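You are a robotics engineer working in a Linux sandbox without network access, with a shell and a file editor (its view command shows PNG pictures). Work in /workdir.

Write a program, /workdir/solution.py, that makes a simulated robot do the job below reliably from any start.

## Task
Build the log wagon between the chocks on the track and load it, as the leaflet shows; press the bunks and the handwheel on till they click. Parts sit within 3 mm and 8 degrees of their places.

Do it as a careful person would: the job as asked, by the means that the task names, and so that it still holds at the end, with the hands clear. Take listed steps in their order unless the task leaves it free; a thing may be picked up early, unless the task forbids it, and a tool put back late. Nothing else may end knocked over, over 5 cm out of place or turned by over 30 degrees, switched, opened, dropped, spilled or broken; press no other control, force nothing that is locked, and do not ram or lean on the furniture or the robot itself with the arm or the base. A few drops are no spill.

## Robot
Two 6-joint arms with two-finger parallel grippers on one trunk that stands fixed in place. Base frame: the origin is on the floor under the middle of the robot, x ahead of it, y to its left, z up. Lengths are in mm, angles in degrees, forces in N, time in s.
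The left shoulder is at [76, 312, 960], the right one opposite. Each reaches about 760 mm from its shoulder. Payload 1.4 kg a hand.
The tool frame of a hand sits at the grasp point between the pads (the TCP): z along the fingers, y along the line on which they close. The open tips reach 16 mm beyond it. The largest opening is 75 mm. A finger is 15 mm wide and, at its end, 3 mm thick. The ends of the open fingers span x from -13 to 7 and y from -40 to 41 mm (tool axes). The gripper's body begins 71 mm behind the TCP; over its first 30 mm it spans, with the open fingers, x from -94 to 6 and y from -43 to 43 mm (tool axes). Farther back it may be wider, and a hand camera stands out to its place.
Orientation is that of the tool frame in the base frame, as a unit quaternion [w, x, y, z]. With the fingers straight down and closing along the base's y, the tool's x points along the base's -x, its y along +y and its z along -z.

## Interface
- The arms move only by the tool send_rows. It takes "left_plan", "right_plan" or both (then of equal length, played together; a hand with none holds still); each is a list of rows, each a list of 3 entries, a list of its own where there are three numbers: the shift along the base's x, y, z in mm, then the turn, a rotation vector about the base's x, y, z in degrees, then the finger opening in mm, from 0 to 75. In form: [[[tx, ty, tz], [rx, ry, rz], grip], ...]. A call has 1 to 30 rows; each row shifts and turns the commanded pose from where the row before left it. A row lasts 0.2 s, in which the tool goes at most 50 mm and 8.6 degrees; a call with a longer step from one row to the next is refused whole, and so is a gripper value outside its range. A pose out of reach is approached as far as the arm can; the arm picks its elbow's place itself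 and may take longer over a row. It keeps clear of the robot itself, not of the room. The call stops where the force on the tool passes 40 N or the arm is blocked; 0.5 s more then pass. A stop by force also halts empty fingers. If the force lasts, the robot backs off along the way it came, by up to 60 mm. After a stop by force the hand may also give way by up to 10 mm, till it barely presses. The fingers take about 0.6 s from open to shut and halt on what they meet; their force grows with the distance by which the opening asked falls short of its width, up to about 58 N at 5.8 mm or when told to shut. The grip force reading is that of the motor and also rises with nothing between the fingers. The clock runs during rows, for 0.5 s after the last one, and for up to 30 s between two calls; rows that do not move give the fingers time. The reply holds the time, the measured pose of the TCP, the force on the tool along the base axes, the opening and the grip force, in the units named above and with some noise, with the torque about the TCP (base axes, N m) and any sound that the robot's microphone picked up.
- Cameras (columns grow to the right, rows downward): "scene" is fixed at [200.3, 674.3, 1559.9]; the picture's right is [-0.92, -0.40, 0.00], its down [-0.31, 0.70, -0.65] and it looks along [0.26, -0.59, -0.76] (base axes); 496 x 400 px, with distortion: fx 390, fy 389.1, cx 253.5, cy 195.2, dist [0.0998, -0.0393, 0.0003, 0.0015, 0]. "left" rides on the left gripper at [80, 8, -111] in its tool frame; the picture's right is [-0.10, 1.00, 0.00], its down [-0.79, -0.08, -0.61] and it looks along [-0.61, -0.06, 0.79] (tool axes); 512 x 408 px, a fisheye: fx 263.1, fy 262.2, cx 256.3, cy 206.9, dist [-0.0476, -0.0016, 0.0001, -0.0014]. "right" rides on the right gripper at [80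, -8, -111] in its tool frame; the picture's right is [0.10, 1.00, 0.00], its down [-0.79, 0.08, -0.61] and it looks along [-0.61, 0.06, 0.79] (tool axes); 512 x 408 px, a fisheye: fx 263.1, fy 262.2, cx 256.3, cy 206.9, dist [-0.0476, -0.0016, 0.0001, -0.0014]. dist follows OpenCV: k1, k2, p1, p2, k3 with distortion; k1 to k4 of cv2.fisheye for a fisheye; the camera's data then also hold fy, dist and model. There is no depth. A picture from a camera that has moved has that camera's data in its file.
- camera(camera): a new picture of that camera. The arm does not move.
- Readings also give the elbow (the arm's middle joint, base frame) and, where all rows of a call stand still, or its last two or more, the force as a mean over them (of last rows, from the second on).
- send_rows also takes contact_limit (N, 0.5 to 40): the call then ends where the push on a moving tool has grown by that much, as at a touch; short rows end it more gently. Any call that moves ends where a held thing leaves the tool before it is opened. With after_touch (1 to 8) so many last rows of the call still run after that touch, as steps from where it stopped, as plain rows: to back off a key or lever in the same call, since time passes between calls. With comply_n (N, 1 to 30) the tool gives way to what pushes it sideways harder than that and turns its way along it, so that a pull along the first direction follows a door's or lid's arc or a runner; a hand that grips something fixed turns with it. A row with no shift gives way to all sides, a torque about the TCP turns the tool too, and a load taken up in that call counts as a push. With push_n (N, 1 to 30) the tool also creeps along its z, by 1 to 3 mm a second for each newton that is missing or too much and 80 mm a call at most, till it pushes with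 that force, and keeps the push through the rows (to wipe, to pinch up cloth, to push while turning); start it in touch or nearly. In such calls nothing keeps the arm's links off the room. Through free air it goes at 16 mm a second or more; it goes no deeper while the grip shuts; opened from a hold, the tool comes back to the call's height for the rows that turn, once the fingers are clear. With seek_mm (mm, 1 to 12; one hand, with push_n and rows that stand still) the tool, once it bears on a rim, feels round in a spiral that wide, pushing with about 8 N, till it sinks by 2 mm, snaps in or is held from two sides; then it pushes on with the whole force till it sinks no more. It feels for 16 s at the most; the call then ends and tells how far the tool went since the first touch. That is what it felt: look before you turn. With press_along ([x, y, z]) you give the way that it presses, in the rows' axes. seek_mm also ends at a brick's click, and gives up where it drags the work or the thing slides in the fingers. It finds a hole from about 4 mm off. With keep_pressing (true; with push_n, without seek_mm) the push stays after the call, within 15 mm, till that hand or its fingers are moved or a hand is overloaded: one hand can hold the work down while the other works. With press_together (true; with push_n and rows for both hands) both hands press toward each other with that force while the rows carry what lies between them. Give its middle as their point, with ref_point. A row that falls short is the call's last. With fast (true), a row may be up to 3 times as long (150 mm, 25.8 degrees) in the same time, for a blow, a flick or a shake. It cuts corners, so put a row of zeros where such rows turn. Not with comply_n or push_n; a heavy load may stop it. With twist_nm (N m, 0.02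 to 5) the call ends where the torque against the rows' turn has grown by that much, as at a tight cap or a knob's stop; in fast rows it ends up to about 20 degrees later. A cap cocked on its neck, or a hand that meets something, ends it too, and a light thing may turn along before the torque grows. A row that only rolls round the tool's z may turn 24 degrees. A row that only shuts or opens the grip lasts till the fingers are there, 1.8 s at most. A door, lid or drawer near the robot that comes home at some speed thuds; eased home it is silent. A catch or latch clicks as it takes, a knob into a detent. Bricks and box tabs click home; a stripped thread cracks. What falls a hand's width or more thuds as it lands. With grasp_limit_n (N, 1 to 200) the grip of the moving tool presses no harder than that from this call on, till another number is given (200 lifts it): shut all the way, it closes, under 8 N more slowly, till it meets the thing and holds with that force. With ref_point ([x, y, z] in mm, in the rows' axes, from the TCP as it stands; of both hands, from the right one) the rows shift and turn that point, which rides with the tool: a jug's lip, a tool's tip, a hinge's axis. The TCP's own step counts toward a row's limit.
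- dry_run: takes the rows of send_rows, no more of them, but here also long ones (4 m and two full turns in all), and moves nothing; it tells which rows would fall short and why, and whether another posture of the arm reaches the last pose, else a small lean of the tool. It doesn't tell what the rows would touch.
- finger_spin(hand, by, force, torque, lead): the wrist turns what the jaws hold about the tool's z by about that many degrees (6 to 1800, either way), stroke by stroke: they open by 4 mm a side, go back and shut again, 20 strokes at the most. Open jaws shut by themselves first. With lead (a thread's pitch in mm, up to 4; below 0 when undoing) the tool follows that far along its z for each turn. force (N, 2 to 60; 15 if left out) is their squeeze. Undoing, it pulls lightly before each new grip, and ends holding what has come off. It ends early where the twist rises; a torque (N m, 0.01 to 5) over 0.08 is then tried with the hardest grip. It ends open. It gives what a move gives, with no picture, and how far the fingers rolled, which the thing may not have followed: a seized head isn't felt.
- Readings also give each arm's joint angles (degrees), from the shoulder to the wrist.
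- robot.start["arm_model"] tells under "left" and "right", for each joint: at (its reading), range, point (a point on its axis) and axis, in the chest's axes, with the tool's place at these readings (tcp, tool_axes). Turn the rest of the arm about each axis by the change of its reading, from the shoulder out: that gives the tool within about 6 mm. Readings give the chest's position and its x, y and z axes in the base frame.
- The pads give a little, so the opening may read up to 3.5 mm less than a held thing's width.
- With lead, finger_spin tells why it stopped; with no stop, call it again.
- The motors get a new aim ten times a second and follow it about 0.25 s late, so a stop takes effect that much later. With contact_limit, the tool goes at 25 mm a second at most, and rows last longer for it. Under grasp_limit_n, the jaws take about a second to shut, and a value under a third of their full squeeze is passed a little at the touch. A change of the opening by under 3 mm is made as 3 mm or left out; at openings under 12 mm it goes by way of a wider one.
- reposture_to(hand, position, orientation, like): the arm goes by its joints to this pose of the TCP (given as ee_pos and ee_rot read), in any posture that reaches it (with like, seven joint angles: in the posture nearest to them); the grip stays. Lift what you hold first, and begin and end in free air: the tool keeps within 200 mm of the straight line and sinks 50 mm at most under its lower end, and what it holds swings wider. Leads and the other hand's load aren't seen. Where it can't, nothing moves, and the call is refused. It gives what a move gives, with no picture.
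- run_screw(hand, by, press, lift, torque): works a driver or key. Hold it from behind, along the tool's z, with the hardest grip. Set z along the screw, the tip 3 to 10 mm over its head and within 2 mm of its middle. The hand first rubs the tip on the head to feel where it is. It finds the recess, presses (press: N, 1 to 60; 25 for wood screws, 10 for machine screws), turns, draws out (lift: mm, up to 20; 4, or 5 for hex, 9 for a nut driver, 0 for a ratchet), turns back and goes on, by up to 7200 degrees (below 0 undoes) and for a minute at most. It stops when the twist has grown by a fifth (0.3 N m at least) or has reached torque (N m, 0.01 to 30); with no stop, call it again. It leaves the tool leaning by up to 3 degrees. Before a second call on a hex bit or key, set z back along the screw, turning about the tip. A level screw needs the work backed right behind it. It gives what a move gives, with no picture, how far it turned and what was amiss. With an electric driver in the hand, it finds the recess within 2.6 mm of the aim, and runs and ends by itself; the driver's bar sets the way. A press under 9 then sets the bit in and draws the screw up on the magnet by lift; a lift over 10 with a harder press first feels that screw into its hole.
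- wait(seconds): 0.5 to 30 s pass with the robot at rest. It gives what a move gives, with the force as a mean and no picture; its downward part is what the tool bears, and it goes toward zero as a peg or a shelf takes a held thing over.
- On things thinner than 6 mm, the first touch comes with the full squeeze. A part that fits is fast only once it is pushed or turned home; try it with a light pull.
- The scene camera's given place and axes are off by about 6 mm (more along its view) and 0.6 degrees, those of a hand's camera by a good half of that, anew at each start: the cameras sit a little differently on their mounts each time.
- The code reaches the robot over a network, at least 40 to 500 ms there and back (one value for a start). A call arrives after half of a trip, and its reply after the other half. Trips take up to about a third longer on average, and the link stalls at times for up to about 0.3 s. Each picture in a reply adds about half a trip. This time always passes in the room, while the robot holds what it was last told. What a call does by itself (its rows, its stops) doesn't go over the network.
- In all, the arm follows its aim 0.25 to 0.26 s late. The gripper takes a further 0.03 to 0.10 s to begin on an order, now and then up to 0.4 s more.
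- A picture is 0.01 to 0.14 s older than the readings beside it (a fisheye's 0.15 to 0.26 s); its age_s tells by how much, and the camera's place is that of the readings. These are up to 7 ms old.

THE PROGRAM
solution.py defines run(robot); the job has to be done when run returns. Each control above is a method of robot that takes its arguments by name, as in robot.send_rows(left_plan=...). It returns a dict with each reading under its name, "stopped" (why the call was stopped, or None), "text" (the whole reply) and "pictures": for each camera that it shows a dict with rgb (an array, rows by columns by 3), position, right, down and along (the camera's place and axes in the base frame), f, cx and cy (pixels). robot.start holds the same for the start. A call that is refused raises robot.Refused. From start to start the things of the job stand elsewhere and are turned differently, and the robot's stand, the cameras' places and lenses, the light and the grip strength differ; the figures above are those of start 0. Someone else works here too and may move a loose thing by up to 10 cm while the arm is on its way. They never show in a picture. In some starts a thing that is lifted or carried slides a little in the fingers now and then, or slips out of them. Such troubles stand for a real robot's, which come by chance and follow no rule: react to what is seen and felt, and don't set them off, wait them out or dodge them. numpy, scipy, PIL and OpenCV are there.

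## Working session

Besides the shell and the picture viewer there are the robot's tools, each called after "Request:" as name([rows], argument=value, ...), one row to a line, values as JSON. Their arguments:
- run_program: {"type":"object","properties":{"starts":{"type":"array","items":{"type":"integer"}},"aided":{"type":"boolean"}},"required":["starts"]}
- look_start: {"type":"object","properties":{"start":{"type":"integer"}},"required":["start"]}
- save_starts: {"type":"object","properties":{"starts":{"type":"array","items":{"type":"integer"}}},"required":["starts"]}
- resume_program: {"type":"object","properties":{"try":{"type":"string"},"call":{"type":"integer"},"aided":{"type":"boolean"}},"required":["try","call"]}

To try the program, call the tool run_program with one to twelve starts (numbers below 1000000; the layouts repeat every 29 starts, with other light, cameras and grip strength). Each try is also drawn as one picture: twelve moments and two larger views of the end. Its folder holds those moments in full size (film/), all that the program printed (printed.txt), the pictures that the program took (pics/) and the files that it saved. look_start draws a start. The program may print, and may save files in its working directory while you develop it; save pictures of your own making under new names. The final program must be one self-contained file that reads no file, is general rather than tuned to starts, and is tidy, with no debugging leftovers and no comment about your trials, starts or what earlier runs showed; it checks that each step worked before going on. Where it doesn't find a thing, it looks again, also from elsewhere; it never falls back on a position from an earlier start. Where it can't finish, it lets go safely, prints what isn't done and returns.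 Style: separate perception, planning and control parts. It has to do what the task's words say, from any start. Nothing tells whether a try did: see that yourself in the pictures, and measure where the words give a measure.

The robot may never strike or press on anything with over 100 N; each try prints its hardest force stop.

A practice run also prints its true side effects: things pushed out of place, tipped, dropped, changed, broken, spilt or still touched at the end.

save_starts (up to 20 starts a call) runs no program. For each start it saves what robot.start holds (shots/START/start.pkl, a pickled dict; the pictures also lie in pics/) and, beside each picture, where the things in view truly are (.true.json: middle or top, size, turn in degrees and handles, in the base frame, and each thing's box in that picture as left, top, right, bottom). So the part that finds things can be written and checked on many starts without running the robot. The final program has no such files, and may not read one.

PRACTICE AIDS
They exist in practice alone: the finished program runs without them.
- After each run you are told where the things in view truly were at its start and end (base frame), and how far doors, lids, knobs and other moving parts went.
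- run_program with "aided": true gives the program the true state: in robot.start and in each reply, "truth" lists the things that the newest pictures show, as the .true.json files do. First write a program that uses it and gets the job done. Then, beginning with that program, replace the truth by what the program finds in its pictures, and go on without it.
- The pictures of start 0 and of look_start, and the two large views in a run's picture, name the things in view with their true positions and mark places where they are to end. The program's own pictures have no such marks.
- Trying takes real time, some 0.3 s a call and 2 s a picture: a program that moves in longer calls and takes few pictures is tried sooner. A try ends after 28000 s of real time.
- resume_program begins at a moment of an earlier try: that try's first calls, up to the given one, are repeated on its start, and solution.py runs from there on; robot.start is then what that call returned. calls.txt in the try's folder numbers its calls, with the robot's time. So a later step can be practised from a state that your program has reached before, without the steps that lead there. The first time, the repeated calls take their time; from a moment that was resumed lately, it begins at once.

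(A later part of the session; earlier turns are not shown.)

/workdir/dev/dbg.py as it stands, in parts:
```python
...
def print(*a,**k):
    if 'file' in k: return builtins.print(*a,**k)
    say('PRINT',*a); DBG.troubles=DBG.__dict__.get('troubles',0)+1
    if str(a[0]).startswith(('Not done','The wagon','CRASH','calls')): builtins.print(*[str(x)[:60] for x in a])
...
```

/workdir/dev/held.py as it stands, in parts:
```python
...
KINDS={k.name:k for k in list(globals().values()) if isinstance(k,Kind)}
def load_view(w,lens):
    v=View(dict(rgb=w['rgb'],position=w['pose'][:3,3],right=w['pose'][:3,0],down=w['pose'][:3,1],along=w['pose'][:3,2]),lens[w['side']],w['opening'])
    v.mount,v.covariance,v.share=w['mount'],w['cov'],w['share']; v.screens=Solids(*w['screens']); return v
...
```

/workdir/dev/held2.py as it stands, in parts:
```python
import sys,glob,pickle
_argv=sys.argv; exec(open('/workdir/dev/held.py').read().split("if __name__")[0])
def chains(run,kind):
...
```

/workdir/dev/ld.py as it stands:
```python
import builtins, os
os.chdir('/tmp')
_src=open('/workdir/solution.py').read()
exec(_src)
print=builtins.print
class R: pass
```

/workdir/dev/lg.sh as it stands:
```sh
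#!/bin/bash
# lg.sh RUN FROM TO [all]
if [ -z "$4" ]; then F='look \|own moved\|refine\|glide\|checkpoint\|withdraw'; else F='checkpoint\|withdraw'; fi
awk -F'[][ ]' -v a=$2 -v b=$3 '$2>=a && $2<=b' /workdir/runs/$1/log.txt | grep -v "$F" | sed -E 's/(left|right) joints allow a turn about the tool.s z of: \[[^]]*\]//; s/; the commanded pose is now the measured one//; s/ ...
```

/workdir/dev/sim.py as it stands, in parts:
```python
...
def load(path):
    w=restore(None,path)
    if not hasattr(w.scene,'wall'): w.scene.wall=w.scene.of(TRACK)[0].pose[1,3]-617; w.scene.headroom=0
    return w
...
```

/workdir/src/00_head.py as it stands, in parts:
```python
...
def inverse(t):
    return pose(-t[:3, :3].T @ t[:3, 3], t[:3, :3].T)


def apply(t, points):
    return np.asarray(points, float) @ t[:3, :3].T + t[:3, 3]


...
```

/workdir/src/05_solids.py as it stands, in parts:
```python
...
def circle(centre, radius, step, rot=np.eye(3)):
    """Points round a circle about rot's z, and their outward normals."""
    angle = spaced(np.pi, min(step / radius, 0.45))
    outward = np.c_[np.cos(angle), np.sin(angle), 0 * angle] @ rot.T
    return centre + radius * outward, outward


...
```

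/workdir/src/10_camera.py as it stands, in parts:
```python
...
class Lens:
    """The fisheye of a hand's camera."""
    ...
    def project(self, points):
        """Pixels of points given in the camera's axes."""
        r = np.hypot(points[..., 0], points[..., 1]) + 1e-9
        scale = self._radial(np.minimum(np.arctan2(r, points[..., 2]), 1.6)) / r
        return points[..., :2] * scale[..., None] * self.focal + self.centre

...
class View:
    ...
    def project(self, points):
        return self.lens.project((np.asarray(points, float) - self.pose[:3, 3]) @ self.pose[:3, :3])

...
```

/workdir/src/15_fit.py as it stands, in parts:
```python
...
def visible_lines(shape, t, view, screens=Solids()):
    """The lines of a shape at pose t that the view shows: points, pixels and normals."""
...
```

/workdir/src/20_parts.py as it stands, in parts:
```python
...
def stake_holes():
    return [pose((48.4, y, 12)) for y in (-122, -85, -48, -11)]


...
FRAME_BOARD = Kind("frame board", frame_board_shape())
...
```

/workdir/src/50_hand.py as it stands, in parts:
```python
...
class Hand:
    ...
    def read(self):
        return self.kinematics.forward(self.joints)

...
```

```bash
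cd /workdir && cat src/50_hand.py | sed -n 1,251p
```

```text
# ======================================================================================================
# Control: driving one arm
# ======================================================================================================

class Trouble(Exception):
    """A step did not work."""


class Link:
    """The robot, with its latest readings. A stop sets the aims of both hands to where they are."""

    def __init__(self, robot):
        self.robot, self.reading, self.hands = robot, robot.start, []
        self.clicks, self.popped = 0, False

    def call(self, name, **arguments):
        try:
            reply = getattr(self.robot, name)(**arguments)
        except self.robot.Refused as refusal:
            raise Trouble(f"{name} was refused: {refusal}") from refusal
        if "left_ee_pos" in reply:
            self.reading = reply
        for hand in self.hands if reply.get("stopped") else ():
            hand.forget_aim()
        heard = reply["text"].partition("heard:")[2].partition("\n")[0]
        self.clicks += "snap" in heard or "click" in heard
        self.popped |= "pop" in heard
        return reply


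class Hand:
    """Moves an arm to true poses.

    A joint follows its motor with some play, and the motor trails its aim by its friction, so each joint
    is led by both. The aims are kept with a slow offset in them; a quicker one fades as the arm moves.
    Under a load the motors give way, by so many degrees to the newton metre."""

    PLAY = np.array([0.15, 0.055, 0.0, 0.0, 0.11, 0.06])
    TRAIL = np.array([0.08, 0.28, 0.13, 0.58, 0.6, 0.58])
    GIVE = np.array([0.2, 0.19, 0.19, 4.9, 5.0, 5.0])

    def __init__(self, link, side):
        self.link, self.side = link, side
        self.arm = Arm(link.reading, side)
        self.kinematics, self.calibration = self.arm.kinematics, self.arm.calibration
        self.forget_aim()
        self.last_joints = self.motors
        self.asked_opening = min(self.opening, 75.0)
        self.held, self.carrier = None, None
        picture = link.reading["pictures"][side]
        self.lens, self.mount_support = Lens(picture), 0.4
        self.nominal_mount = self.calibration.mount = inverse(self.read) @ View(picture, self.lens, self.opening).pose

    @property
    def motors(self):
        return self.kinematics.solve(read_pose(self.link.reading, self.side))

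    @property
    def joints(self):
        motors = self.motors
        self.last_joints = np.clip(self.last_joints, motors - self.PLAY, motors + self.PLAY)
        return self.last_joints

    @property
    def read(self):
        return self.kinematics.forward(self.joints)

    @property
    def tool(self):
        return self.calibration.tool(self.read)

    pose = tool

    @property
    def solids(self):
        return self.arm.solids(self.posture, self.opening)

    @property
    def load(self):
        return None if self.held is None else apply(self.held.own, self.held.kind.shape.skin)

    @property
    def posture(self):
        return self.arm.solve(self.tool)

    @property
    def opening(self):
        return self.link.reading[self.side + "_opening"]

    @property
    def grips(self):
        """Whether the fingers are shut on something."""
        return self.asked_opening == 0 and self.opening > 1.5

    @property
    def force(self):
        return np.array(self.link.reading[self.side + "_wrist_force"])

    def joints_for(self, tool):
        return self.kinematics.solve(self.calibration.reading_for(tool))

    def rows(self, aims):
        """Rows that take the commanded pose through these joint angles."""
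        poses, rows = self.kinematics.forward(np.array([self.aim, *aims])), []
        for a, b in zip(poses, poses[1:]):
            count = int((np.array(gap(a, b)) / (45, 8.2)).max()) + 1
            step = difference(b, a) / count
            rows += [[step[:3].tolist(), np.degrees(step[3:]).tolist(), self.asked_opening]] * count
        return rows

    def send(self, rows, **options):
        return self.link.call("send_rows", **{self.side + "_plan": rows}, **options)

    def move(self, rows):
        reply = self.send(rows)
        if reply["stopped"] or "out of reach" in reply["text"]:
            self.forget_aim()
            raise Trouble(f"the {self.side} arm was stopped: {reply['stopped'] or 'out of reach'}")

    def still(self, count=1):
        return [[[0.0] * 3, [0.0] * 3, self.asked_opening]] * count

    def forget_aim(self):
        self.aim, self.wander, self.strain = self.motors, np.zeros(6), np.zeros(6)

    def follow(self, path, learn=True):
        """Leads the joints through a list of angles. Where the arm turns out to bear on something, it goes back."""
        path, before, first_motors, slack = np.array(path), self.joints, self.motors, self.PLAY + self.TRAIL
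        lead, aims = np.clip(self.aim + self.wander - before, -slack, slack), []
        for q, step in zip(path, np.diff(path, axis=0, prepend=before[None])):
            share = np.clip(np.abs(step) / (0.3 * slack), 0, 1)
            lead = share * np.sign(step) * slack + (1 - share) * lead
            aims.append(q + lead)
        points = self.kinematics.forward(np.array([self.aim + self.wander, *aims]))[:, :3, 3]
        length = np.linalg.norm(np.diff(points, axis=0), axis=1).sum()
        self.wander = self.wander * np.exp(-length / 9)
        aims = self.kinematics.within(aims - self.wander)
        rows = self.rows(aims) + self.still()
        for first in range(0, len(rows), 30):
            self.move(rows[first:first + 30])
        self.aim = aims[-1]
        for q in path:
            self.last_joints = np.where(np.abs(q - path[-1]) > 1.5 * slack, q, self.last_joints)
        if learn and np.linalg.norm(self.force) > 16 and gap(self.read, self.kinematics.forward(path[-1]))[0] > 7:
            self.follow([*path[-2::-1], before], learn=False)
            raise Trouble(f"the {self.side} arm has met something")
        if learn:
            self._learn_aim(first_motors, lead, length)

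    def _learn_aim(self, before, lead, length):
        """A motor that has moved tells where its aim lies; one that stuck, that it lies near."""
        now, believed = self.motors, self.aim + self.wander
        slid = (np.abs(now - before) > 0.04) & ((length < 30) | (np.abs(lead) > 0.8 * self.TRAIL))
        way = np.sign(now - before if length < 30 else lead)
        surprise = np.where(slid, now + way * self.TRAIL, np.clip(believed, now - self.TRAIL, now + self.TRAIL)) - believed
        size = gap(self.kinematics.forward(believed + surprise), self.kinematics.forward(believed))[0]
        lasting = max(np.interp(length, (20, 150), (0.15, 0.6)), np.interp(size, (2, 6), (0.15, 0.8)))
        self.aim = self.aim + lasting * surprise
        self.wander = self.wander + (1 - lasting) * np.array([0.6, 0.3, 0.6, 0.1, 0, 0]) * surprise

    def swing(self, route):
        """Goes through true postures by the joints, gently when it carries something."""
        q, stride = self.posture, (14, 5) if self.held else (32, 6.2)
        error = self.joints - q
        final = self.joints_for(self.arm.forward(route[-1])) - route[-1]
        path = []
        for goal in route:
            count = int(np.abs(goal - q).max() / 6) + 1
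            while np.abs(goal - q).max() > 0.01:
                leg = np.linspace(q, goal, count + 1)
                poses = self.kinematics.forward(leg)
                if (np.array([gap(a, b) for a, b in zip(poses, poses[1:])]) < stride).all():
                    path += list(leg[1:])
                    break
                count += 1 + count // 5
            q = goal
        if len(path) > 1:
            path.insert(-1, 0.7 * path[-1] + 0.3 * path[-2])
        if path:
            self.follow(np.array(path) + np.linspace(error, final, len(path) + 1)[1:])

    def line(self, tool, step=12.0, learn=True):
        """Goes straight to a true pose, if that is within reach."""
        wanted = self.calibration.reading_for(tool)
        short, lean = gap(self.kinematics.forward(self.kinematics.within(self.kinematics.solve(wanted))), wanted)
        if short > 3 or lean > 6:
            raise Trouble(f"the {self.side} arm does not reach there")
        self.towards(tool, step, learn)

    def towards(self, tool, step, learn):
        """Goes as straight and as near to a true pose as the joints allow."""
        first, last = self.read, self.calibration.reading_for(tool)
        length, angle = gap(last, first)
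        count = int(max(length / step, angle / 4)) + 1
        poses = [nudged(first, difference(last, first) * (k + 1) / count) for k in range(count)]
        self.follow(self.kinematics.solve(np.array(poses)), learn)

    def rise(self, height):
        """Goes up from what it has touched: straight up, but for open fingers, which slide out along their pads."""
        self.towards(shifted(self.tool, height * (way_out(self.tool) if self.asked_opening else EZ)), 6, learn=False)

    def shift(self, step):
        """Shifts the commanded pose, with no lead."""
        aim = self.kinematics.within(self.kinematics.solve(shifted(self.kinematics.forward(self.aim), step)))
        self.move(self.rows([aim]) + self.still())
        self.aim = aim
        if "leant on" in self.link.reading["text"]:
            raise Trouble(f"the {self.side} arm leans on something")

    def bear(self, point, force):
        """Presses straight down with a point of the tool, by leading each joint as far as it gives under that force."""
        tool, points, axes = self.kinematics.chain(self.motors)
        strain = -force * self.GIVE * np.cross(axes, apply(tool, point) - points)[:, 2] / 1000
        count = 2 + int(np.abs(strain - self.strain).max() / 2)
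        aims = self.kinematics.clipped(self.aim + np.linspace(0, strain - self.strain, count + 1)[1:])
        self.move(self.rows(aims) + self.still(2))
        self.aim, self.strain = aims[-1], self.strain + aims[-1] - self.aim

    def feel_in(self):
        """Feels round with what it holds till that sinks in, and takes the strain off again."""
        self.send(self.still(3), push_n=10, press_along=[0, 0, -1], seek_mm=3)
        self.send(self.still(10), push_n=1.5, press_along=[0, 0, -1])
        self.forget_aim()

    def steer(self, aside):
        """A small step of the command that takes a point of the tool towards a level shift."""
        out = (self.tool[:3, 3] - self.arm.base) * [1, 1, 0]
        sweep = np.radians(np.cross(self.kinematics.axes[0], out))
        swing = aside @ unit(sweep)
        idle = np.sign(swing) * self.PLAY[0] - (self.motors - self.joints)[0]
        return 0.45 * aside / max(np.linalg.norm(aside) / 2.5, 1) + 0.6 * idle * sweep * (abs(swing) > 0.35)

    def glide(self, point, goal, pace=1.0, push=4.0):
        """Comes down steadily until a point of the tool is at the goal's height, steering it to the goal.

        Gives the height left, if the hand bears hard on something, is pushed aside, or stays up though led lower by push."""
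        *aside, height = apply(self.tool, point) - goal
        led, leeway = height, np.hypot(*aside) + 3.5
        while height > 0.3 and np.hypot(*aside) < leeway and self.force[2] < 12:
            step = min(pace, height + 0.3)
            self.shift(self.steer(-np.r_[aside, 0]) - step * EZ)
            *aside, height = apply(self.tool, point) - goal
            led = min(led - step + 0.08, height)
            if height - led >= push + 5 * (self.force[2] < 1.5):
                break
        return height

    def set_opening(self, opening):
        self.asked_opening = float(np.clip(opening, 0, 75))
        self.send(self.still(2))
        return self.opening
```

```bash
cd /workdir && sed -n '726,738p' runs/084_start287/calls.txt | cut -c1-330; grep -n "glide" -B2 -A22 dev/dbg.py | head -70
```

```text
726 1138.7 s send_rows
727 1139.7 s send_rows
728 1140.7 s send_rows
729 1141.6 s send_rows
730 1142.6 s send_rows
731 1143.6 s send_rows
732 1143.7 s camera
733 1143.8 s camera
734 1146.0 s send_rows
735 1147.0 s send_rows
736 1148.0 s send_rows
737 1148.0 s camera
738 1148.2 s camera
111-    checkpoint(self,'%04d'%DBG.n); return _work_on(self,place)
112-Job.work_on=work_on
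113:_glide=Hand.glide
114:def glide(self,point,goal,*a):
115:    n=DBG.n; r=_glide(self,point,goal,*a); say('     glide',self.side,'left %.1f'%r,'off',(apply(self.tool,point)-goal)[:2],'F',self.force,DBG.n-n,'calls'); return r
116:Hand.glide=glide
117-for _n in ('search','put_away','withdraw','review','set_down'): traced(Job,_n,lambda s,r,*a:(r if not isinstance(r,np.ndarray) else r[:3,3],))
118-_run=run
119-def run(robot):
120-    DBG.robot=robot; save_lens(robot)
121-    try: _run(robot)
122-    except Exception: say(traceback.format_exc()); print('CRASH',traceback.format_exc()[-400:])
123-    print('calls',DBG.n,'cpu %.0f'%(time.process_time()-DBG.t0))
124-traced(Snapping,'run',lambda s,r,*a:('SNAPPED',s.place.name,*_miss(s)))
125-_restore2=restore
126-def restore(robot,path):
127-    w=_restore2(robot,path)
128-    for p in w.places: p.snaps=p.kind in (BUNK,HANDWHEEL); p.tries=getattr(p,'tries',0)
129-    return w
130-_restore3=restore
131-def restore(robot,path):
132-    w=_restore3(robot,path)
133-    if not hasattr(w,'bound_for'): w.bound_for=w.rack=None
134-    w.link.hands=w.hands
135-    return w
136-_plan_stroke=plan_stroke
137-def plan_stroke(arm,part,held,*a):
138-    t0=time.process_time(); s=_plan_stroke(arm,part,held,*a)
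```

```bash
cd /workdir && head -30 dev/zoom.py; W=150 dev/lg.sh 084_start287 636 800 a | grep -v "look " | grep -v "^[0-9]* \(bunk\|frame\) 0\.[6-9]" | cut -c1-130 | awk '$1<655 || ($1>686 && $1<721) || $1>747' | head -60
```

```text
import sys,cv2,numpy as np
# zoom.py RUN scale cols name:x:y:half ...   (coordinates in the turned picture)
run=sys.argv[1]; sc=float(sys.argv[2]); cols=int(sys.argv[3]); ims=[]
for a in sys.argv[4:]:
    n,x,y,h=a.split(':'); x,y,h=int(x),int(y),int(h)
    im=cv2.imread(f'/workdir/runs/{run}/pics/{n}.png')[::-1,::-1]; im=(255*(im/255.)**0.6).astype(np.uint8)
    im=cv2.copyMakeBorder(im,h,h,h,h,0)[y:y+2*h,x:x+2*h]; im=cv2.resize(im,None,fx=sc,fy=sc,interpolation=cv2.INTER_CUBIC)
    cv2.putText(im,n,(3,14),0,0.5,(0,255,255),1); ims.append(im)
while len(ims)%cols: ims.append(0*ims[0])
cv2.imwrite('/workdir/v/a.png',np.vstack([np.hstack(ims[i:i+cols]) for i in range(0,len(ims),cols)]))
637 stake 0.62/62 0.76/58 own moved [ 0.15 0.4 -1.64 0.29 0.76 -0. ] at [492.54 -65.22 819.57]
637 run RESULT far stake of the right bunk [ 0.19 0.35 -0.29] 0.3
637 PLAN far stake of the left bunk [360.48 216.78 782.66] left cost 0.1 take [ 0.34 0.01 -0.94] 24 put [ 0.17 -0.3 -0.94] 16 stag
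641 stake 0.62/55 own moved [-4.49 0.47 -0.24 -0.27 -1.17 0.04] at [355.91 217.24 752.42]
644 stake 0.46/48 own moved [-3.08 -0.48 -0.23 -0.9 -0.84 -0.19] at [352.83 216.76 752.19]
646 glide left left -0.1 off [ 0.63 -0.04] F [-0.6 -0.9 1.1] 2 calls
648 stake 0.52/27 own moved [-0.01 0.13 -0. -0.77 -0.02 -0.09] at [352.83 216.72 752.19]
650 stake 0.53/53 own moved [ -8.58 -0.3 5.87 0.38 -12.89 -0.05] at [363.92 215.88 774.37]
650 take opening 6.8
650 CLIP left [0. 0. 0. 4.3 0. 0. ]
687 CLIP left [0. 0. 0. 2.1 0. 0. ]
692 stake 0.53/60 0.50/64 own moved [-0.37 0.19 0.04 -0.24 -0.34 0. ] at [489. 37.82 846.7 ]
695 stake 0.53/61 0.42/71 own moved [ 0.07 -0.02 0.29 0.05 0.01 -0.01] at [494.15 36.31 835.68]
696 glide left left -0.5 off [ 2. -0.9] F [ 1.4 -1.8 2. ] 1 calls
697 glide left left 0.3 off [ 1.63 -0.6 ] F [ 3.5 -3.5 1. ] 1 calls
697 CLIP left [0. 0. 0. 1.6 0. 0. ]
701 stake 0.53/60 0.46/71 own moved [-0.1 -0.02 -0.15 -0.03 -0.11 -0.02] at [492.43 36.7 839.3 ]
708 glide left left -0.2 off [-0.82 0.32] F [ 4.9 -3.8 0.4] 7 calls
714 glide left left -2.1 off [-0.77 0.24] F [ 4.7 -3.6 0.8] 6 calls
714 CLIP left [0. 0. 0. 1.7 0. 0. ]
718 stake 0.55/61 0.51/71 own moved [ 0.11 -0.01 -0.16 0.08 0.09 0. ] at [492.32 37. 838.77]
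751 stake 0.69/60 own moved [-0.48 0.21 -0.22 -0.26 -0.48 0. ] at [298.18 -4.26 768.32]
753 stake 0.68/59 own moved [-0.02 0.03 0.13 -0.13 -0.06 -0.02] at [296.9 -4.55 753.99]
758 glide left left -0.4 off [-0.39 0.3 ] F [ 0. -0.9 1.5] 5 calls
760 let_go [-0.3 -0.3 -1.2]
761 stake 0.53/82 own moved [ 0.82 0.7 0.02 0.24 1.28 -1.38] at [297.29 -3.13 747.09]
761 set_down None
761 put_away None
768 FIND stake 1 3 views -> [] 1
768 refine stake [325.51 -0.28 746.05] s0.63 p0.56 up 0.00 3 1.7s
768 refine stake [325.99 -0.21 746.41] s0.55 p0.54 up -0.02 3 0.6s
768 refine stake [325.47 -0.28 746.12] s0.63 p0.56 up 0.00 3 1.6s
768 refine stake [325.5 -0.28 746.03] s0.64 p0.52 up -0.00 3 1.4s
768 FIND stake 1 3 views -> [array([325.51, -0.28, 746.05])] 5
768 search [295.68 -3.49 746.02]
768 PLAN far stake of the left bunk [323.42 215.65 782.25] left cost 0.1 take [ 0.27 -0.21 -0.94] 24 put [ 0.33 -0.01 -0.94] 16 st
772 stake 0.76/64 own moved [ 0.06 0.32 -0.01 0. 0.14 0. ] at [323.57 215.91 752.24]
775 stake 0.72/64 own moved [-0.15 0.18 -0.02 0.03 0.04 0.01] at [323.42 216.09 752.23]
778 glide left left 0.1 off [ 0.07 -0.05] F [1. 0.4 1.2] 3 calls
780 stake 0.67/33 own moved [ 0.06 -0.18 0.05 0. 0.34 0.01] at [323.48 215.91 752.28]
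782 stake 0.68/54 own moved [-1.67 -0.29 0.39 0.26 -1.92 -0.12] at [325.55 214.44 778.22]
782 take opening 6.8
787 stake 0.66/54 0.72/51 own moved [ 0.28 -0.02 -0.42 -0.01 0.47 0.01] at [492.83 41.24 847.46]
790 stake 0.61/54 0.75/50 own moved [-0.11 0.01 -0.42 0.01 0.13 -0. ] at [490.96 37.84 836.83]
793 glide left left -0.1 off [-0.21 -0.36] F [ 5.3 -3. 0.3] 3 calls
797 glide left left -0.2 off [0.53 0.15] F [ 3.6 -3.1 0.6] 4 calls
797 align [-0.16 0.52 10.31] 0.4
```

```bash
cd /workdir && cat dev/held.py | head -50; sed -n 1,112p src/15_fit.py; grep -n "def stake_shape" -A8 src/20_parts.py
```

```text
import sys,glob,pickle
exec(open('/workdir/dev/ld.py').read())
np.set_printoptions(precision=1,suppress=True,linewidth=200); cv2.setNumThreads(1)
KINDS={k.name:k for k in list(globals().values()) if isinstance(k,Kind)}
def load_view(w,lens):
    v=View(dict(rgb=w['rgb'],position=w['pose'][:3,3],right=w['pose'][:3,0],down=w['pose'][:3,1],along=w['pose'][:3,2]),lens[w['side']],w['opening'])
    v.mount,v.covariance,v.share=w['mount'],w['cov'],w['share']; v.screens=Solids(*w['screens']); return v
def episodes(run,kinds=None):
    d='/workdir/runs/'+run; lens={s:Lens(p) for s,p in pickle.load(open(d+'/lens.pkl','rb')).items() if s!='scene'}
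    ns=sorted(int(os.path.basename(f)[:-4]) for f in glob.glob(d+'/w/*.pkl')); k=0; prev=None
    while k<len(ns):
        ws=[pickle.load(open(d+'/w/%03d.pkl'%ns[k],'rb'))]; n=ns[k]; k+=1
        if k<len(ns) and ns[k]==n+1:
            w2=pickle.load(open(d+'/w/%03d.pkl'%ns[k],'rb'))
            if w2['side']!=ws[0]['side']: ws.append(w2); k+=1
        held=[t for t in ws[0]['things'] if t[2]]
        if not held: prev=None; continue
        name,t,_=held[0]; tool=ws[0]['pose']@inverse(ws[0]['mount']); own=inverse(tool)@t
        if prev is not None and (not kinds or name in kinds):
            views=[load_view(w,lens) for w in ws]; scene=Scene()
            scene.things=[Thing(KINDS[a],b) for a,b,c in ws[0]['things'] if not c]
            thing=Thing(KINDS[name],tool@prev); thing.mount_on(views[0]); scene.things.append(thing)
            yield n,scene,thing,views,own
        prev=own
if __name__=='__main__':
  for run in sys.argv[1:]:
    for n,scene,thing,views,own in episodes(run):
        d=difference(own,thing.own); d[3:]=np.degrees(d[3:])
        if np.linalg.norm(d[:3])<2.5 and np.linalg.norm(d[3:])<3: continue
        sc=scene.screens(thing); out=[]
        for t in (thing.pose,views[0].tool@own):
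            t=fit_shape(thing.kind.shape,t,views,spread_prior(IN_HAND),(3,2,1.5),screens=sc).pose
            e=[edge_terms(thing.kind.shape,t,v,1.5,sc) for v in views]
            s=[support(*x,np.zeros(6))*(len(x[1])+5) for x in e]
            out.append('%.2f=%.0f/%d (own %.0f/%d)'%(sum(s)/(5+sum(len(x[1]) for x in e)),sum(s),sum(len(x[1]) for x in e),s[0],len(e[0][1])))
        w=(views[0].tool@own)[:3,3]-thing.pose[:3,3]
        print(run[-3:],n,thing.kind.name[:6],len(views),'world',w,'rot %.0f'%np.linalg.norm(d[3:]),'kept',out[0],'slid',out[1],flush=True)
# ======================================================================================================
# Perception: fitting shapes to the edges in pictures
# ======================================================================================================

REACHES = (5, 4, 3, 2, 1.5, 1.5)


def sample(image, pixels):
    """The image's values at an array of pixels that has two dimensions."""
    pixels = pixels.astype(np.float32)
    return cv2.remap(image, pixels[..., 0], pixels[..., 1], cv2.INTER_LINEAR, borderMode=cv2.BORDER_REPLICATE)


def in_picture(view, points, tangents):
    """Pixels and unit normals of lines in the picture, and which of them the picture shows."""
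    pixels = view.project(points)
    normals = unit(view.project(points + 0.5 * tangents) - pixels)[:, ::-1] * [-1, 1]
    return pixels, normals, view.shows(pixels)


def nearest_edges(view, pixels, normals, reach):
    """How far along each normal the likeliest edge lies (px), and how clear it is (0 to 1)."""
    offsets = np.arange(-reach - 1, reach + 1.01, 0.5)
    line = pixels[:, None] + offsets[:, None] * normals[:, None]
    side = normals[:, None, ::-1] * [-1, 1]
    profile = sum(sample(view.tone, line + k * side) for k in (-1, 0, 1)) / 3
    slope = np.linalg.norm(profile[:, 2:] - profile[:, :-2], axis=2)
    strength = slope / (0.03 * profile[:, 1:-1].mean(2) + view.noise)
    offsets, middle = offsets[2:-2], slope[:, 1:-1]
    peak = (middle >= slope[:, :-2]) & (middle > slope[:, 2:])
    merit = peak * np.sqrt(strength[:, 1:-1]) * np.exp(-(offsets / reach) ** 2)
    best, rows = merit.argmax(1), np.arange(len(pixels))
    a, b, c = slope[rows, best], slope[rows, best + 1], slope[rows, best + 2]
    fine = 0.25 * (a - c) / np.minimum(a - 2 * b + c, -1e-6)
    clear = np.clip((strength[rows, best + 1] - 0.7) / 1.8, 0, 1) * (merit[rows, best] > 0)
    return offsets[best] + np.clip(fine, -0.3, 0.3), clear


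def pixel_jacobian(view, points, pixels, normals, pivot):
    """How far lines move along their normals (px) when their points are nudged about the pivot."""
    moved = view.project(points[:, None] + 0.1 * np.eye(3)) - pixels[:, None]
    gradient = (moved * normals[:, None]).sum(2) / 0.1
    return np.c_[gradient, np.cross(points - pivot, gradient)]


def visible_lines(shape, t, view, screens=Solids()):
    """The lines of a shape at pose t that the view shows: points, pixels and normals."""
    eye = view.pose[:3, 3]
    points, tangents = shape.outline(apply(inverse(t), eye))
    points, tangents = apply(t, points), tangents @ t[:3, :3].T
    pixels, normals, shown = in_picture(view, points, tangents)
    if not isinstance(shape, Fingers):
        shown &= ~view.fingers_hide(points)
        shown[shown] = ~(view.screens + screens).hides(points[shown], eye, skin=-0.4)
    return points[shown], pixels[shown], normals[shown]


def spread_prior(spread, about_pose=np.eye(4)):
    """Information matrix from standard deviations (mm, degrees) along and about the axes of a pose."""
    weights = 1 / (np.array(spread, float) * [1, 1, 1, *[np.pi / 180] * 3]) ** 2
    lever = np.eye(6)
    lever[:3, 3:] = np.cross(about_pose[:3, 3], np.eye(3))
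    local = np.kron(np.eye(2), about_pose[:3, :3].T) @ lever
    return local.T @ np.diag(weights) @ local


class Fit:
    """A fitted pose, with how many of the shape's lines show and the share of them that the pictures bear out."""

    def __init__(self, t, share=0.0, lines=1):
        self.pose, self.support, self.merit, self.lines = t, share, share, lines


def edge_terms(shape, t, view, reach, screens):
    """For each visible line: how it moves with the shape, how far off its edge lies, and how clear that is."""
    points, pixels, normals = visible_lines(shape, t, view, screens)
    if not len(points):
        return np.zeros((0, 6)), np.zeros(0), np.zeros(0)
    jac = pixel_jacobian(view, points, pixels, normals, t[:3, 3])
    if not isinstance(shape, Fingers) and np.ptp(shape.hull, axis=0).max() < 160:
        # The size of a small thing in a picture is too unsure to tell how far it is.
        sight = unit(points.mean(0) - view.pose[:3, 3])
        jac -= np.outer(jac[:, :3] @ sight, np.r_[sight, np.cross(points.mean(0) - t[:3, 3], sight)])
    return jac, *nearest_edges(view, pixels, normals, reach)


def support(jac, offset, clear, step):
    return (clear * np.exp(-((offset - jac @ step) / 0.8) ** 2)).sum() / (len(offset) + 5)


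def robust_step(jac, offset, clear, reach, prior, pull):
    """The step that brings the lines onto their edges, the information gained, and the lines' support."""
    step = np.zeros(len(prior))
    for width in (reach, 0.5 * reach, 0.3 * reach):
        weight = clear / (1 + ((offset - jac @ step) / width) ** 2) ** 2
        information = jac.T @ (jac * weight[:, None])
        step = np.linalg.solve(information + prior, jac.T @ (weight * offset) + pull)
    return step, information, support(jac, offset, clear, step)


def fit_shape(shape, t, views, prior, reaches=REACHES, screens=Solids(), anchor=None):
    """Moves the shape onto the edges of the views, held by the prior at the anchor (or where it began)."""
    anchor, share = t if anchor is None else anchor, 0.0
    for reach in reaches:
        jac, offset, clear = map(np.concatenate, zip(*(edge_terms(shape, t, view, reach, screens) for view in views)))
        if len(offset) < 8:
            return Fit(t)
        step, _, share = robust_step(jac, offset, clear, reach, prior, prior @ difference(anchor, t))
        t = nudged(t, step)
    return Fit(t, share, len(offset))


64:def stake_shape():
65-    return Shape(cylinder((0, 0, 9.2), (0, 0, 60), 3.7) + cylinder((0, 0, 0.3), (0, 0, 10), 2.85), 2.0)
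66-
67-
68-def log_shape():
69-    sawn_ends = [((75 * s, 0, 0), radius, s * EX) for s in SIDES for radius in (14.25, 14.55)]
70-    return Shape(cylinder((-75, 0, 0), (75, 0, 0), 14.7), 5.0, rings=sawn_ends)
71-
72-
```

```bash
cd /workdir && cat > dev/ovh.py <<'P'
import sys
_a=sys.argv; exec(open('/workdir/dev/held.py').read().split("if __name__")[0])
# ovh.py run:call ...  crops of the held thing with the estimate's lines, and the bare crop
ims=[]
for a in _a[1:]:
    run,n=a.split(':'); d='/workdir/runs/'+run; lens={s:Lens(p) for s,p in pickle.load(open(d+'/lens.pkl','rb')).items() if s!='scene'}
    w=pickle.load(open(d+'/w/%03d.pkl'%int(n),'rb')); v=load_view(w,lens)
    name,t,_=[t for t in w['things'] if t[2]][0]
    pts,px,nr=visible_lines(KINDS[name].shape,t,v)
    c=v.project(apply(t,[KINDS[name].centre]))[0]; h=62; sc=3
    im=(255*(w['rgb'][...,::-1]/255.)**0.6).astype(np.uint8); x,y=int(c[0]),int(c[1])
    im=cv2.copyMakeBorder(im,h,h,h,h,0)[y:y+2*h,x:x+2*h]; im=cv2.resize(im,None,fx=sc,fy=sc,interpolation=cv2.INTER_CUBIC); o=im.copy()
    for p in px: cv2.circle(o,(int((p[0]-x+h+0.5)*sc),int((p[1]-y+h+0.5)*sc)),1,(0,0,255),-1)
    im=np.vstack([im[::-1,::-1],o[::-1,::-1]]).copy(); cv2.putText(im,a[-7:]+w['side'],(3,14),0,0.5,(0,255,255),1); ims.append(im)
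cv2.imwrite('/workdir/v/a.png',np.hstack(ims))
P
ls runs/084_start287/w | awk '$1+0>=648 && $1+0<=676' | tr '\n' ' '; R=084_start287; python dev/ovh.py $R:650 $R:657 $R:658 $R:670
```

```text
648.pkl 650.pkl 654.pkl 655.pkl 657.pkl 658.pkl 669.pkl 670.pkl 675.pkl 676.pkl Traceback (most recent call last):
  File "/workdir/dev/ovh.py", line 8, in <module>
    name,t,_=[t for t in w['things'] if t[2]][0]
             ~~~~~~~~~~~~~~~~~~~~~~~~~~~~~~~~^^^
IndexError: list index out of range
```

View /workdir/v/a.png

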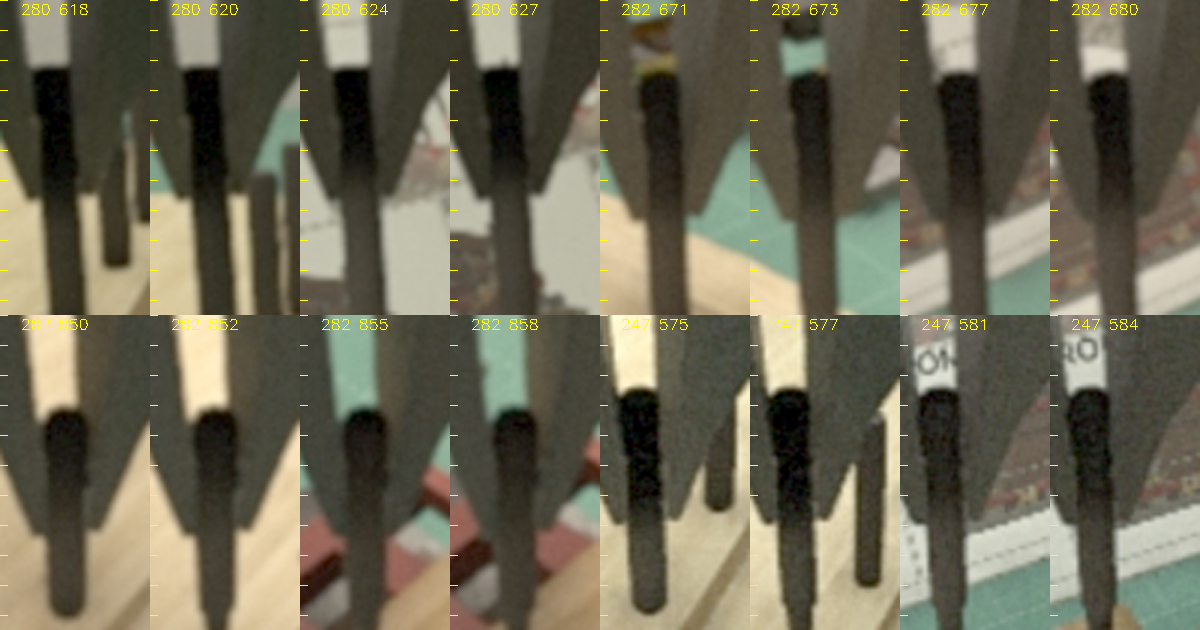

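```bash
cd /workdir && sed -i "s/name,t,_=\[t for t in w\['things'\] if t\[2\]\]\[0\]/name,t,_=min((t for t in w['things'] if t[0]=='stake'),key=lambda t:np.linalg.norm(t[1][:3,3]+30*t[1][:3,2]-(w['pose']@inverse(w['mount']))[:3,3])-1000*bool(t[2]))/" dev/ovh.py; R=084_start287; python dev/ovh.py $R:648 $R:650 $R:657 $R:658 $R:670
```

```text
(no output)
```

View /workdir/v/a.png

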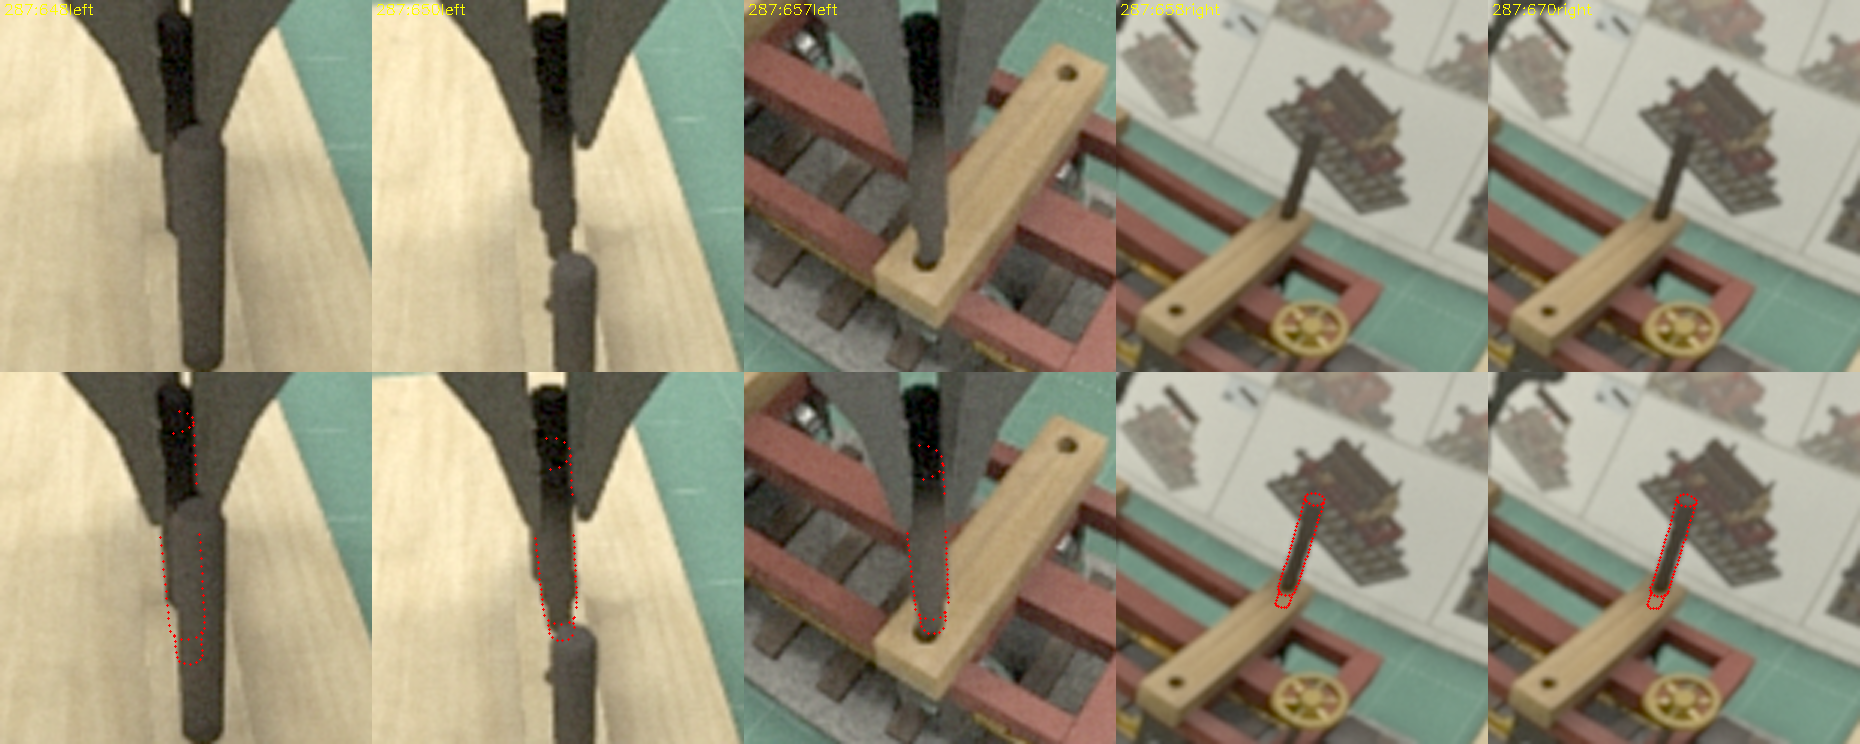

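```bash
cd /workdir && R=084_start287; ls runs/$R/w | awk '$1+0>=638 && $1+0<=648' | tr '\n' ' '; python dev/ovh.py $R:641 $R:644 $R:648; sed -n '/def take/,/def let_go/p' src/60_worker.py; sed -n '/def see/,/^    def [a-z]*(self, [a-z]*):$/p' src/60_worker.py | head -60
```

```text
641.pkl 644.pkl 648.pkl     def take(self, hand, thing, hold):
        """Grasps a thing and lifts it clear."""
        self.grasp(hand, thing, hold)
        if not hold.grip.rough:
            self.look([hand], {thing: GRASPED})
        thing.mount_on(hand)
        hand.held = thing
        hand.rise(thing.kind.depth + 16)
        if not hold.grip.rough:
            self.see([hand], {thing: IN_HAND})

    def let_go(self, hand, hold):
    def see(self, hands, spreads, expected=None):
        """As look, but each of the things has to show."""
        missing = self.look(hands, spreads, expected)
        for thing in missing:
            thing.doubted = True
        if missing:
            raise Trouble(f"the {missing[0].kind.name} is not where it was")

    def go(self, hand, posture):
        route = plan_path(hand.arm, hand.posture, posture, hand.opening, self.obstacles(hand), hand.load)
        if route is None:
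            raise Trouble(f"no free way for the {hand.side} arm")
        hand.swing(route)

    def park(self, hand):
```

View /workdir/v/a.png

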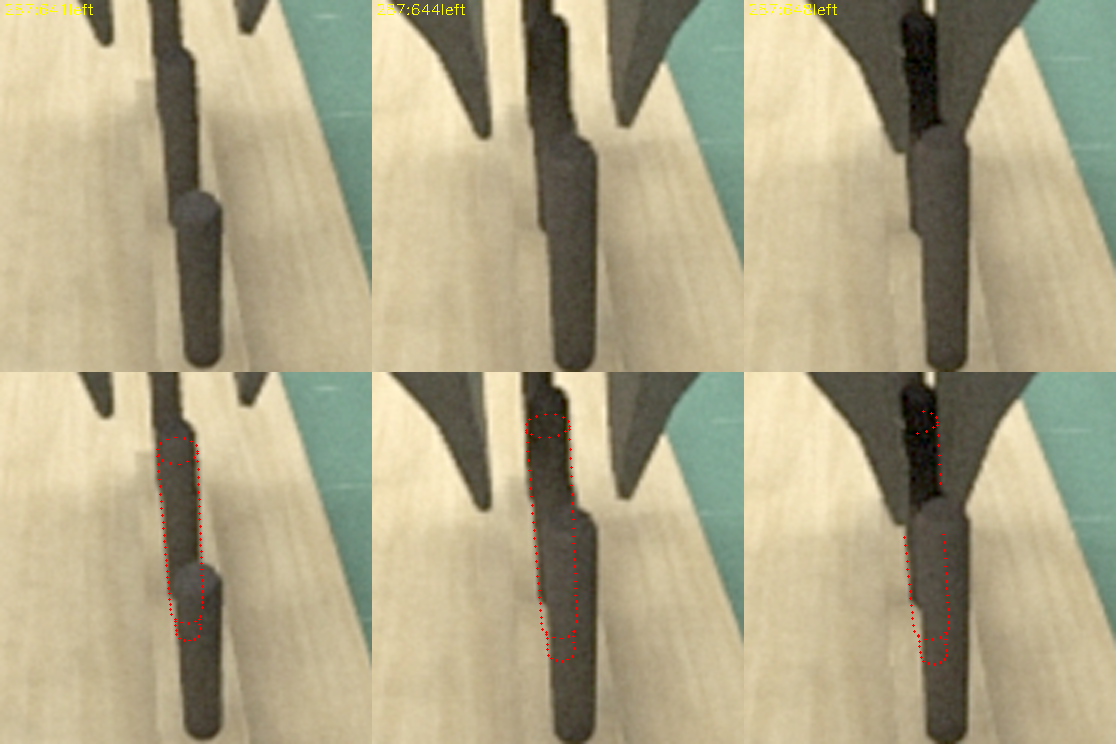

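```bash
cd /workdir && sed -n '/def look/,/def see/p;/def grasp/,/def take/p' src/60_worker.py; grep -n "def rack_places" -A8 src/*.py | cut -d- -f3-; sed -n '/^class Place/,/^def /p' src/20_parts.py
```

```text
    def look(self, hands, spreads=None, expected=None):
        """Takes a picture with each hand and fits the given things anew. Gives those that should show but don't."""
        views = {hand: self.snap(hand) for hand in hands}
        shots = list(views.values())
        for hand, view in views.items():
            if hand.held:
                hand.held.carrier, hand.held.own = view, inverse(view.mount) @ hand.held.own
        if min(view.share for view in shots) < 0.8 or not spreads:
            self.scene.adjust({}, shots)
        priors, missing = {}, []
        for thing, spread in (spreads or {}).items():
            fit, prior = self.scene.follow(thing, shots, spread, (expected or {}).get(thing, ()))
            if fit.support > LOOKS[thing.kind].least - 0.1:
                thing.pose, thing.lost, priors[thing] = fit.pose, False, prior
            elif self.scene.shows(thing, shots):
                missing.append(thing)
        if priors:
            self.scene.adjust(priors, shots)
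        for hand, view in views.items():
            hand.calibration.learn(view.read, view.pose, view.covariance)
            if hand.held:
                hand.held.carrier, hand.held.own = hand, view.mount @ hand.held.own
        return missing

    def see(self, hands, spreads, expected=None):
    def grasp(self, hand, thing, hold):
        """Shuts the fingers on a thing."""
        grip, spread = inverse(thing.pose) @ hold.tool, SEATED if thing.carrier else RESTING

        def tool_at(height):
            tool = thing.pose @ grip
            return shifted(tool, way_out(tool) * height)

        hand.set_opening(hold.opening)
        self.go(hand, hand.arm.solve(tool_at(hold.hover)))
        self.see([hand], {thing: spread})
        hand.line(tool_at(16), 4)
        hand.line(tool_at(5), 3)
        (self.look if thing.carrier else self.see)([hand], {thing: spread})
        hand.glide(PAD, apply(tool_at(0), PAD), 1.5)
        if hand.force[2] > 12:
            hand.rise(1.5)
        opening = hand.set_opening(0)
        if not (hand.grips if hold.grip.rough else -4.0 < opening - hold.grip.width < 1.0):
            thing.doubted = True
            raise Trouble(f"the fingers shut to {opening:.0f} mm on the {thing.kind.name}")
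        aside = apply(inverse(hand.tool) @ tool_at(0), PAD)[1]
        thing.pose = shifted(thing.pose, -aside * hand.tool[:3, 1])

    def take(self, hand, thing, hold):
src/20_parts.py:283:def rack_places(board):
    return [Place("borrowed stake", STAKE, place_of(board), hole) for hole in stake_holes()]


def wagon_places(track):
    """The places of the leaflet's steps, in their order; x runs along the track to the right, y away from the robot."""
    ground, ends, rows = place_of(track), {"left": -1, "right": 1}, {"far": 1, "near": -1}
    wheelsets = [Place(f"{end} wheelset", WHEELSET, ground, pose((s * AXLE_X, 0, AXLE_Z))) for end, s in ends.items()]
    frame = Place("frame", FRAME, ground, pose((0, 0, AXLE_Z - SEAT_Z)))
class Place:
    """Where a part belongs, on the part in the place below. Its way there is straight down, or slants at first."""

    def __init__(self, name, kind, below, own, slant=(0, 0, 0), entry=20.0):
        self.name, self.kind, self.below, self.own, self.part = name, kind, below, own, None
        self.slant, self.entry = np.array(slant, float), kind.depth + entry
        self.snaps, self.clicked, self.tries, self.end_play = kind in (BUNK, HANDWHEEL), False, 0, TOLERANCE

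    def over(self, height=0.0):
        aside = self.slant * np.clip(height - self.kind.depth, 0, 22)
        return self.below.part.pose @ pose(height * EZ + aside) @ self.own

    def miss(self, part):
        """How far a part is from the place: a shift in the place's axes, and an angle."""
        t = self.kind.nearest(inverse(self.over()) @ part.pose, np.eye(4))
        return t[:3, 3], gap(t, np.eye(4))[1]

    def holds(self, part):
        """Whether a part is in the place; one that snaps in may still have to be pressed home."""
        shift, angle = self.miss(part)
        shift[2] -= np.clip(shift[2], 0, self.snaps * (self.kind.depth - 4.5))
        return np.linalg.norm(shift) < TOLERANCE and abs(shift[0]) < self.end_play and angle < 10

    def blocked_by(self, thing):
        """Whether a thing lies in the place or in the last of the way there."""
        shape, skin = self.kind.shape, apply(thing.pose, thing.kind.shape.skin)
        return any(min(shape.body.at(t).distance(skin).min(), thing.solids.distance(apply(t, shape.skin)).min()) < -2
                   for t in map(self.over, (0, 5, 12)))

    def take_in(self, part):
        self.part = part
        part.mount_on(self.below.part)
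        part.pose = self.kind.nearest(part.pose, self.over())

    @property
    def filled(self):
        return self.part is not None and (self.clicked or self.holds(self.part))

    @property
    def done(self):
        return self.clicked if self.snaps else self.filled


def place_of(landmark):
```

```bash
cd /workdir && grep -n "def stake_holes" -A6 src/*.py | cut -c1-170; grep -n "stake_holes\|rack_places" src/*.py | cut -c1-170; cat > dev/rackstat.py <<'P'
import sys,glob,re
_a=sys.argv; exec(open('/workdir/dev/held.py').read().split("if __name__")[0])
rows=[]
for run in _a[1:]:
    d='/workdir/runs/'+run; L=open(d+'/log.txt').read().split('\n')
    for k,l in enumerate(L):
        m=re.match(r'\[(\d+) .*PLAN (far|near) stake',l)
        if not m: continue
        ns=[]
        for l2 in L[k+1:k+40]:
            m2=re.match(r'\[(\d+) \S+\s+stake\s+(\d\.\d\d)/',l2)
            if m2: ns.append((int(m2[1]),float(m2[2])))
            if 'take opening' in l2 or 'PRINT' in l2 or 'PLAN' in l2: break
        if len(ns)<4: continue
        out=[]
        for n,s in ns[:3]:
            w=pickle.load(open(d+'/w/%03d.pkl'%n,'rb')); tcp=(w['pose']@inverse(w['mount']))[:3,3]
            t=min((t[1] for t in w['things'] if t[0]=='stake'),key=lambda t:np.linalg.norm((t[:3,3]-tcp)[:2]))
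            b=[x[1] for x in w['things'] if x[0]==FRAME_BOARD.name][0]
            e=min((inverse(h)@inverse(b)@t for h in stake_holes()),key=lambda e:np.linalg.norm(e[:3,3]))
            out.append(np.r_[e[:3,3],np.degrees(np.arccos(min(e[2,2],1))),s])
        if np.linalg.norm(out[0][:3])<15: rows.append((run[-3:],ns[0][0],np.array(out)))
A=np.array([r[2] for r in rows]); print(len(A)); print('mean',A.mean(0)); print('std',A.std(0))
for r in rows:
    if np.abs(r[2][2,:3]-A[:,2,:3].mean(0)).max()>1.8: print(r[0],r[1],*r[2])
P
python dev/rackstat.py $(ls runs | grep "^08[34]\|^07[67]") 2>&1 | tail -40 | cut -c1-160
```

```text
src/20_parts.py:77:def stake_holes():
src/20_parts.py-78-    return [pose((48.4, y, 12)) for y in (-122, -85, -48, -11)]
src/20_parts.py-79-
src/20_parts.py-80-
src/20_parts.py-81-def log_board_shape():
src/20_parts.py-82-    return Shape(box(both_ways(110), both_ways(145), (0, BOARD_Z)), 6.0)
src/20_parts.py-83-
src/20_parts.py:77:def stake_holes():
src/20_parts.py:283:def rack_places(board):
src/20_parts.py:284:    return [Place("borrowed stake", STAKE, place_of(board), hole) for hole in stake_holes()]
src/61_search.py:38:                hints = [board.pose @ hole for board in scene.of(FRAME_BOARD) for hole in stake_holes() if kind is STAKE]
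src/70_job.py:190:                self.rack = next((hole for board in self.scene.of(FRAME_BOARD) for hole in rack_places(board)
Traceback (most recent call last):
  File "/workdir/dev/rackstat.py", line 19, in <module>
    b=[x[1] for x in w['things'] if x[0]==FRAME_BOARD.name][0]
      ~~~~~~~~~~~~~~~~~~~~~~~~~~~~~~~~~~~~~~~~~~~~~~~~~~~~~^^^
IndexError: list index out of range
```

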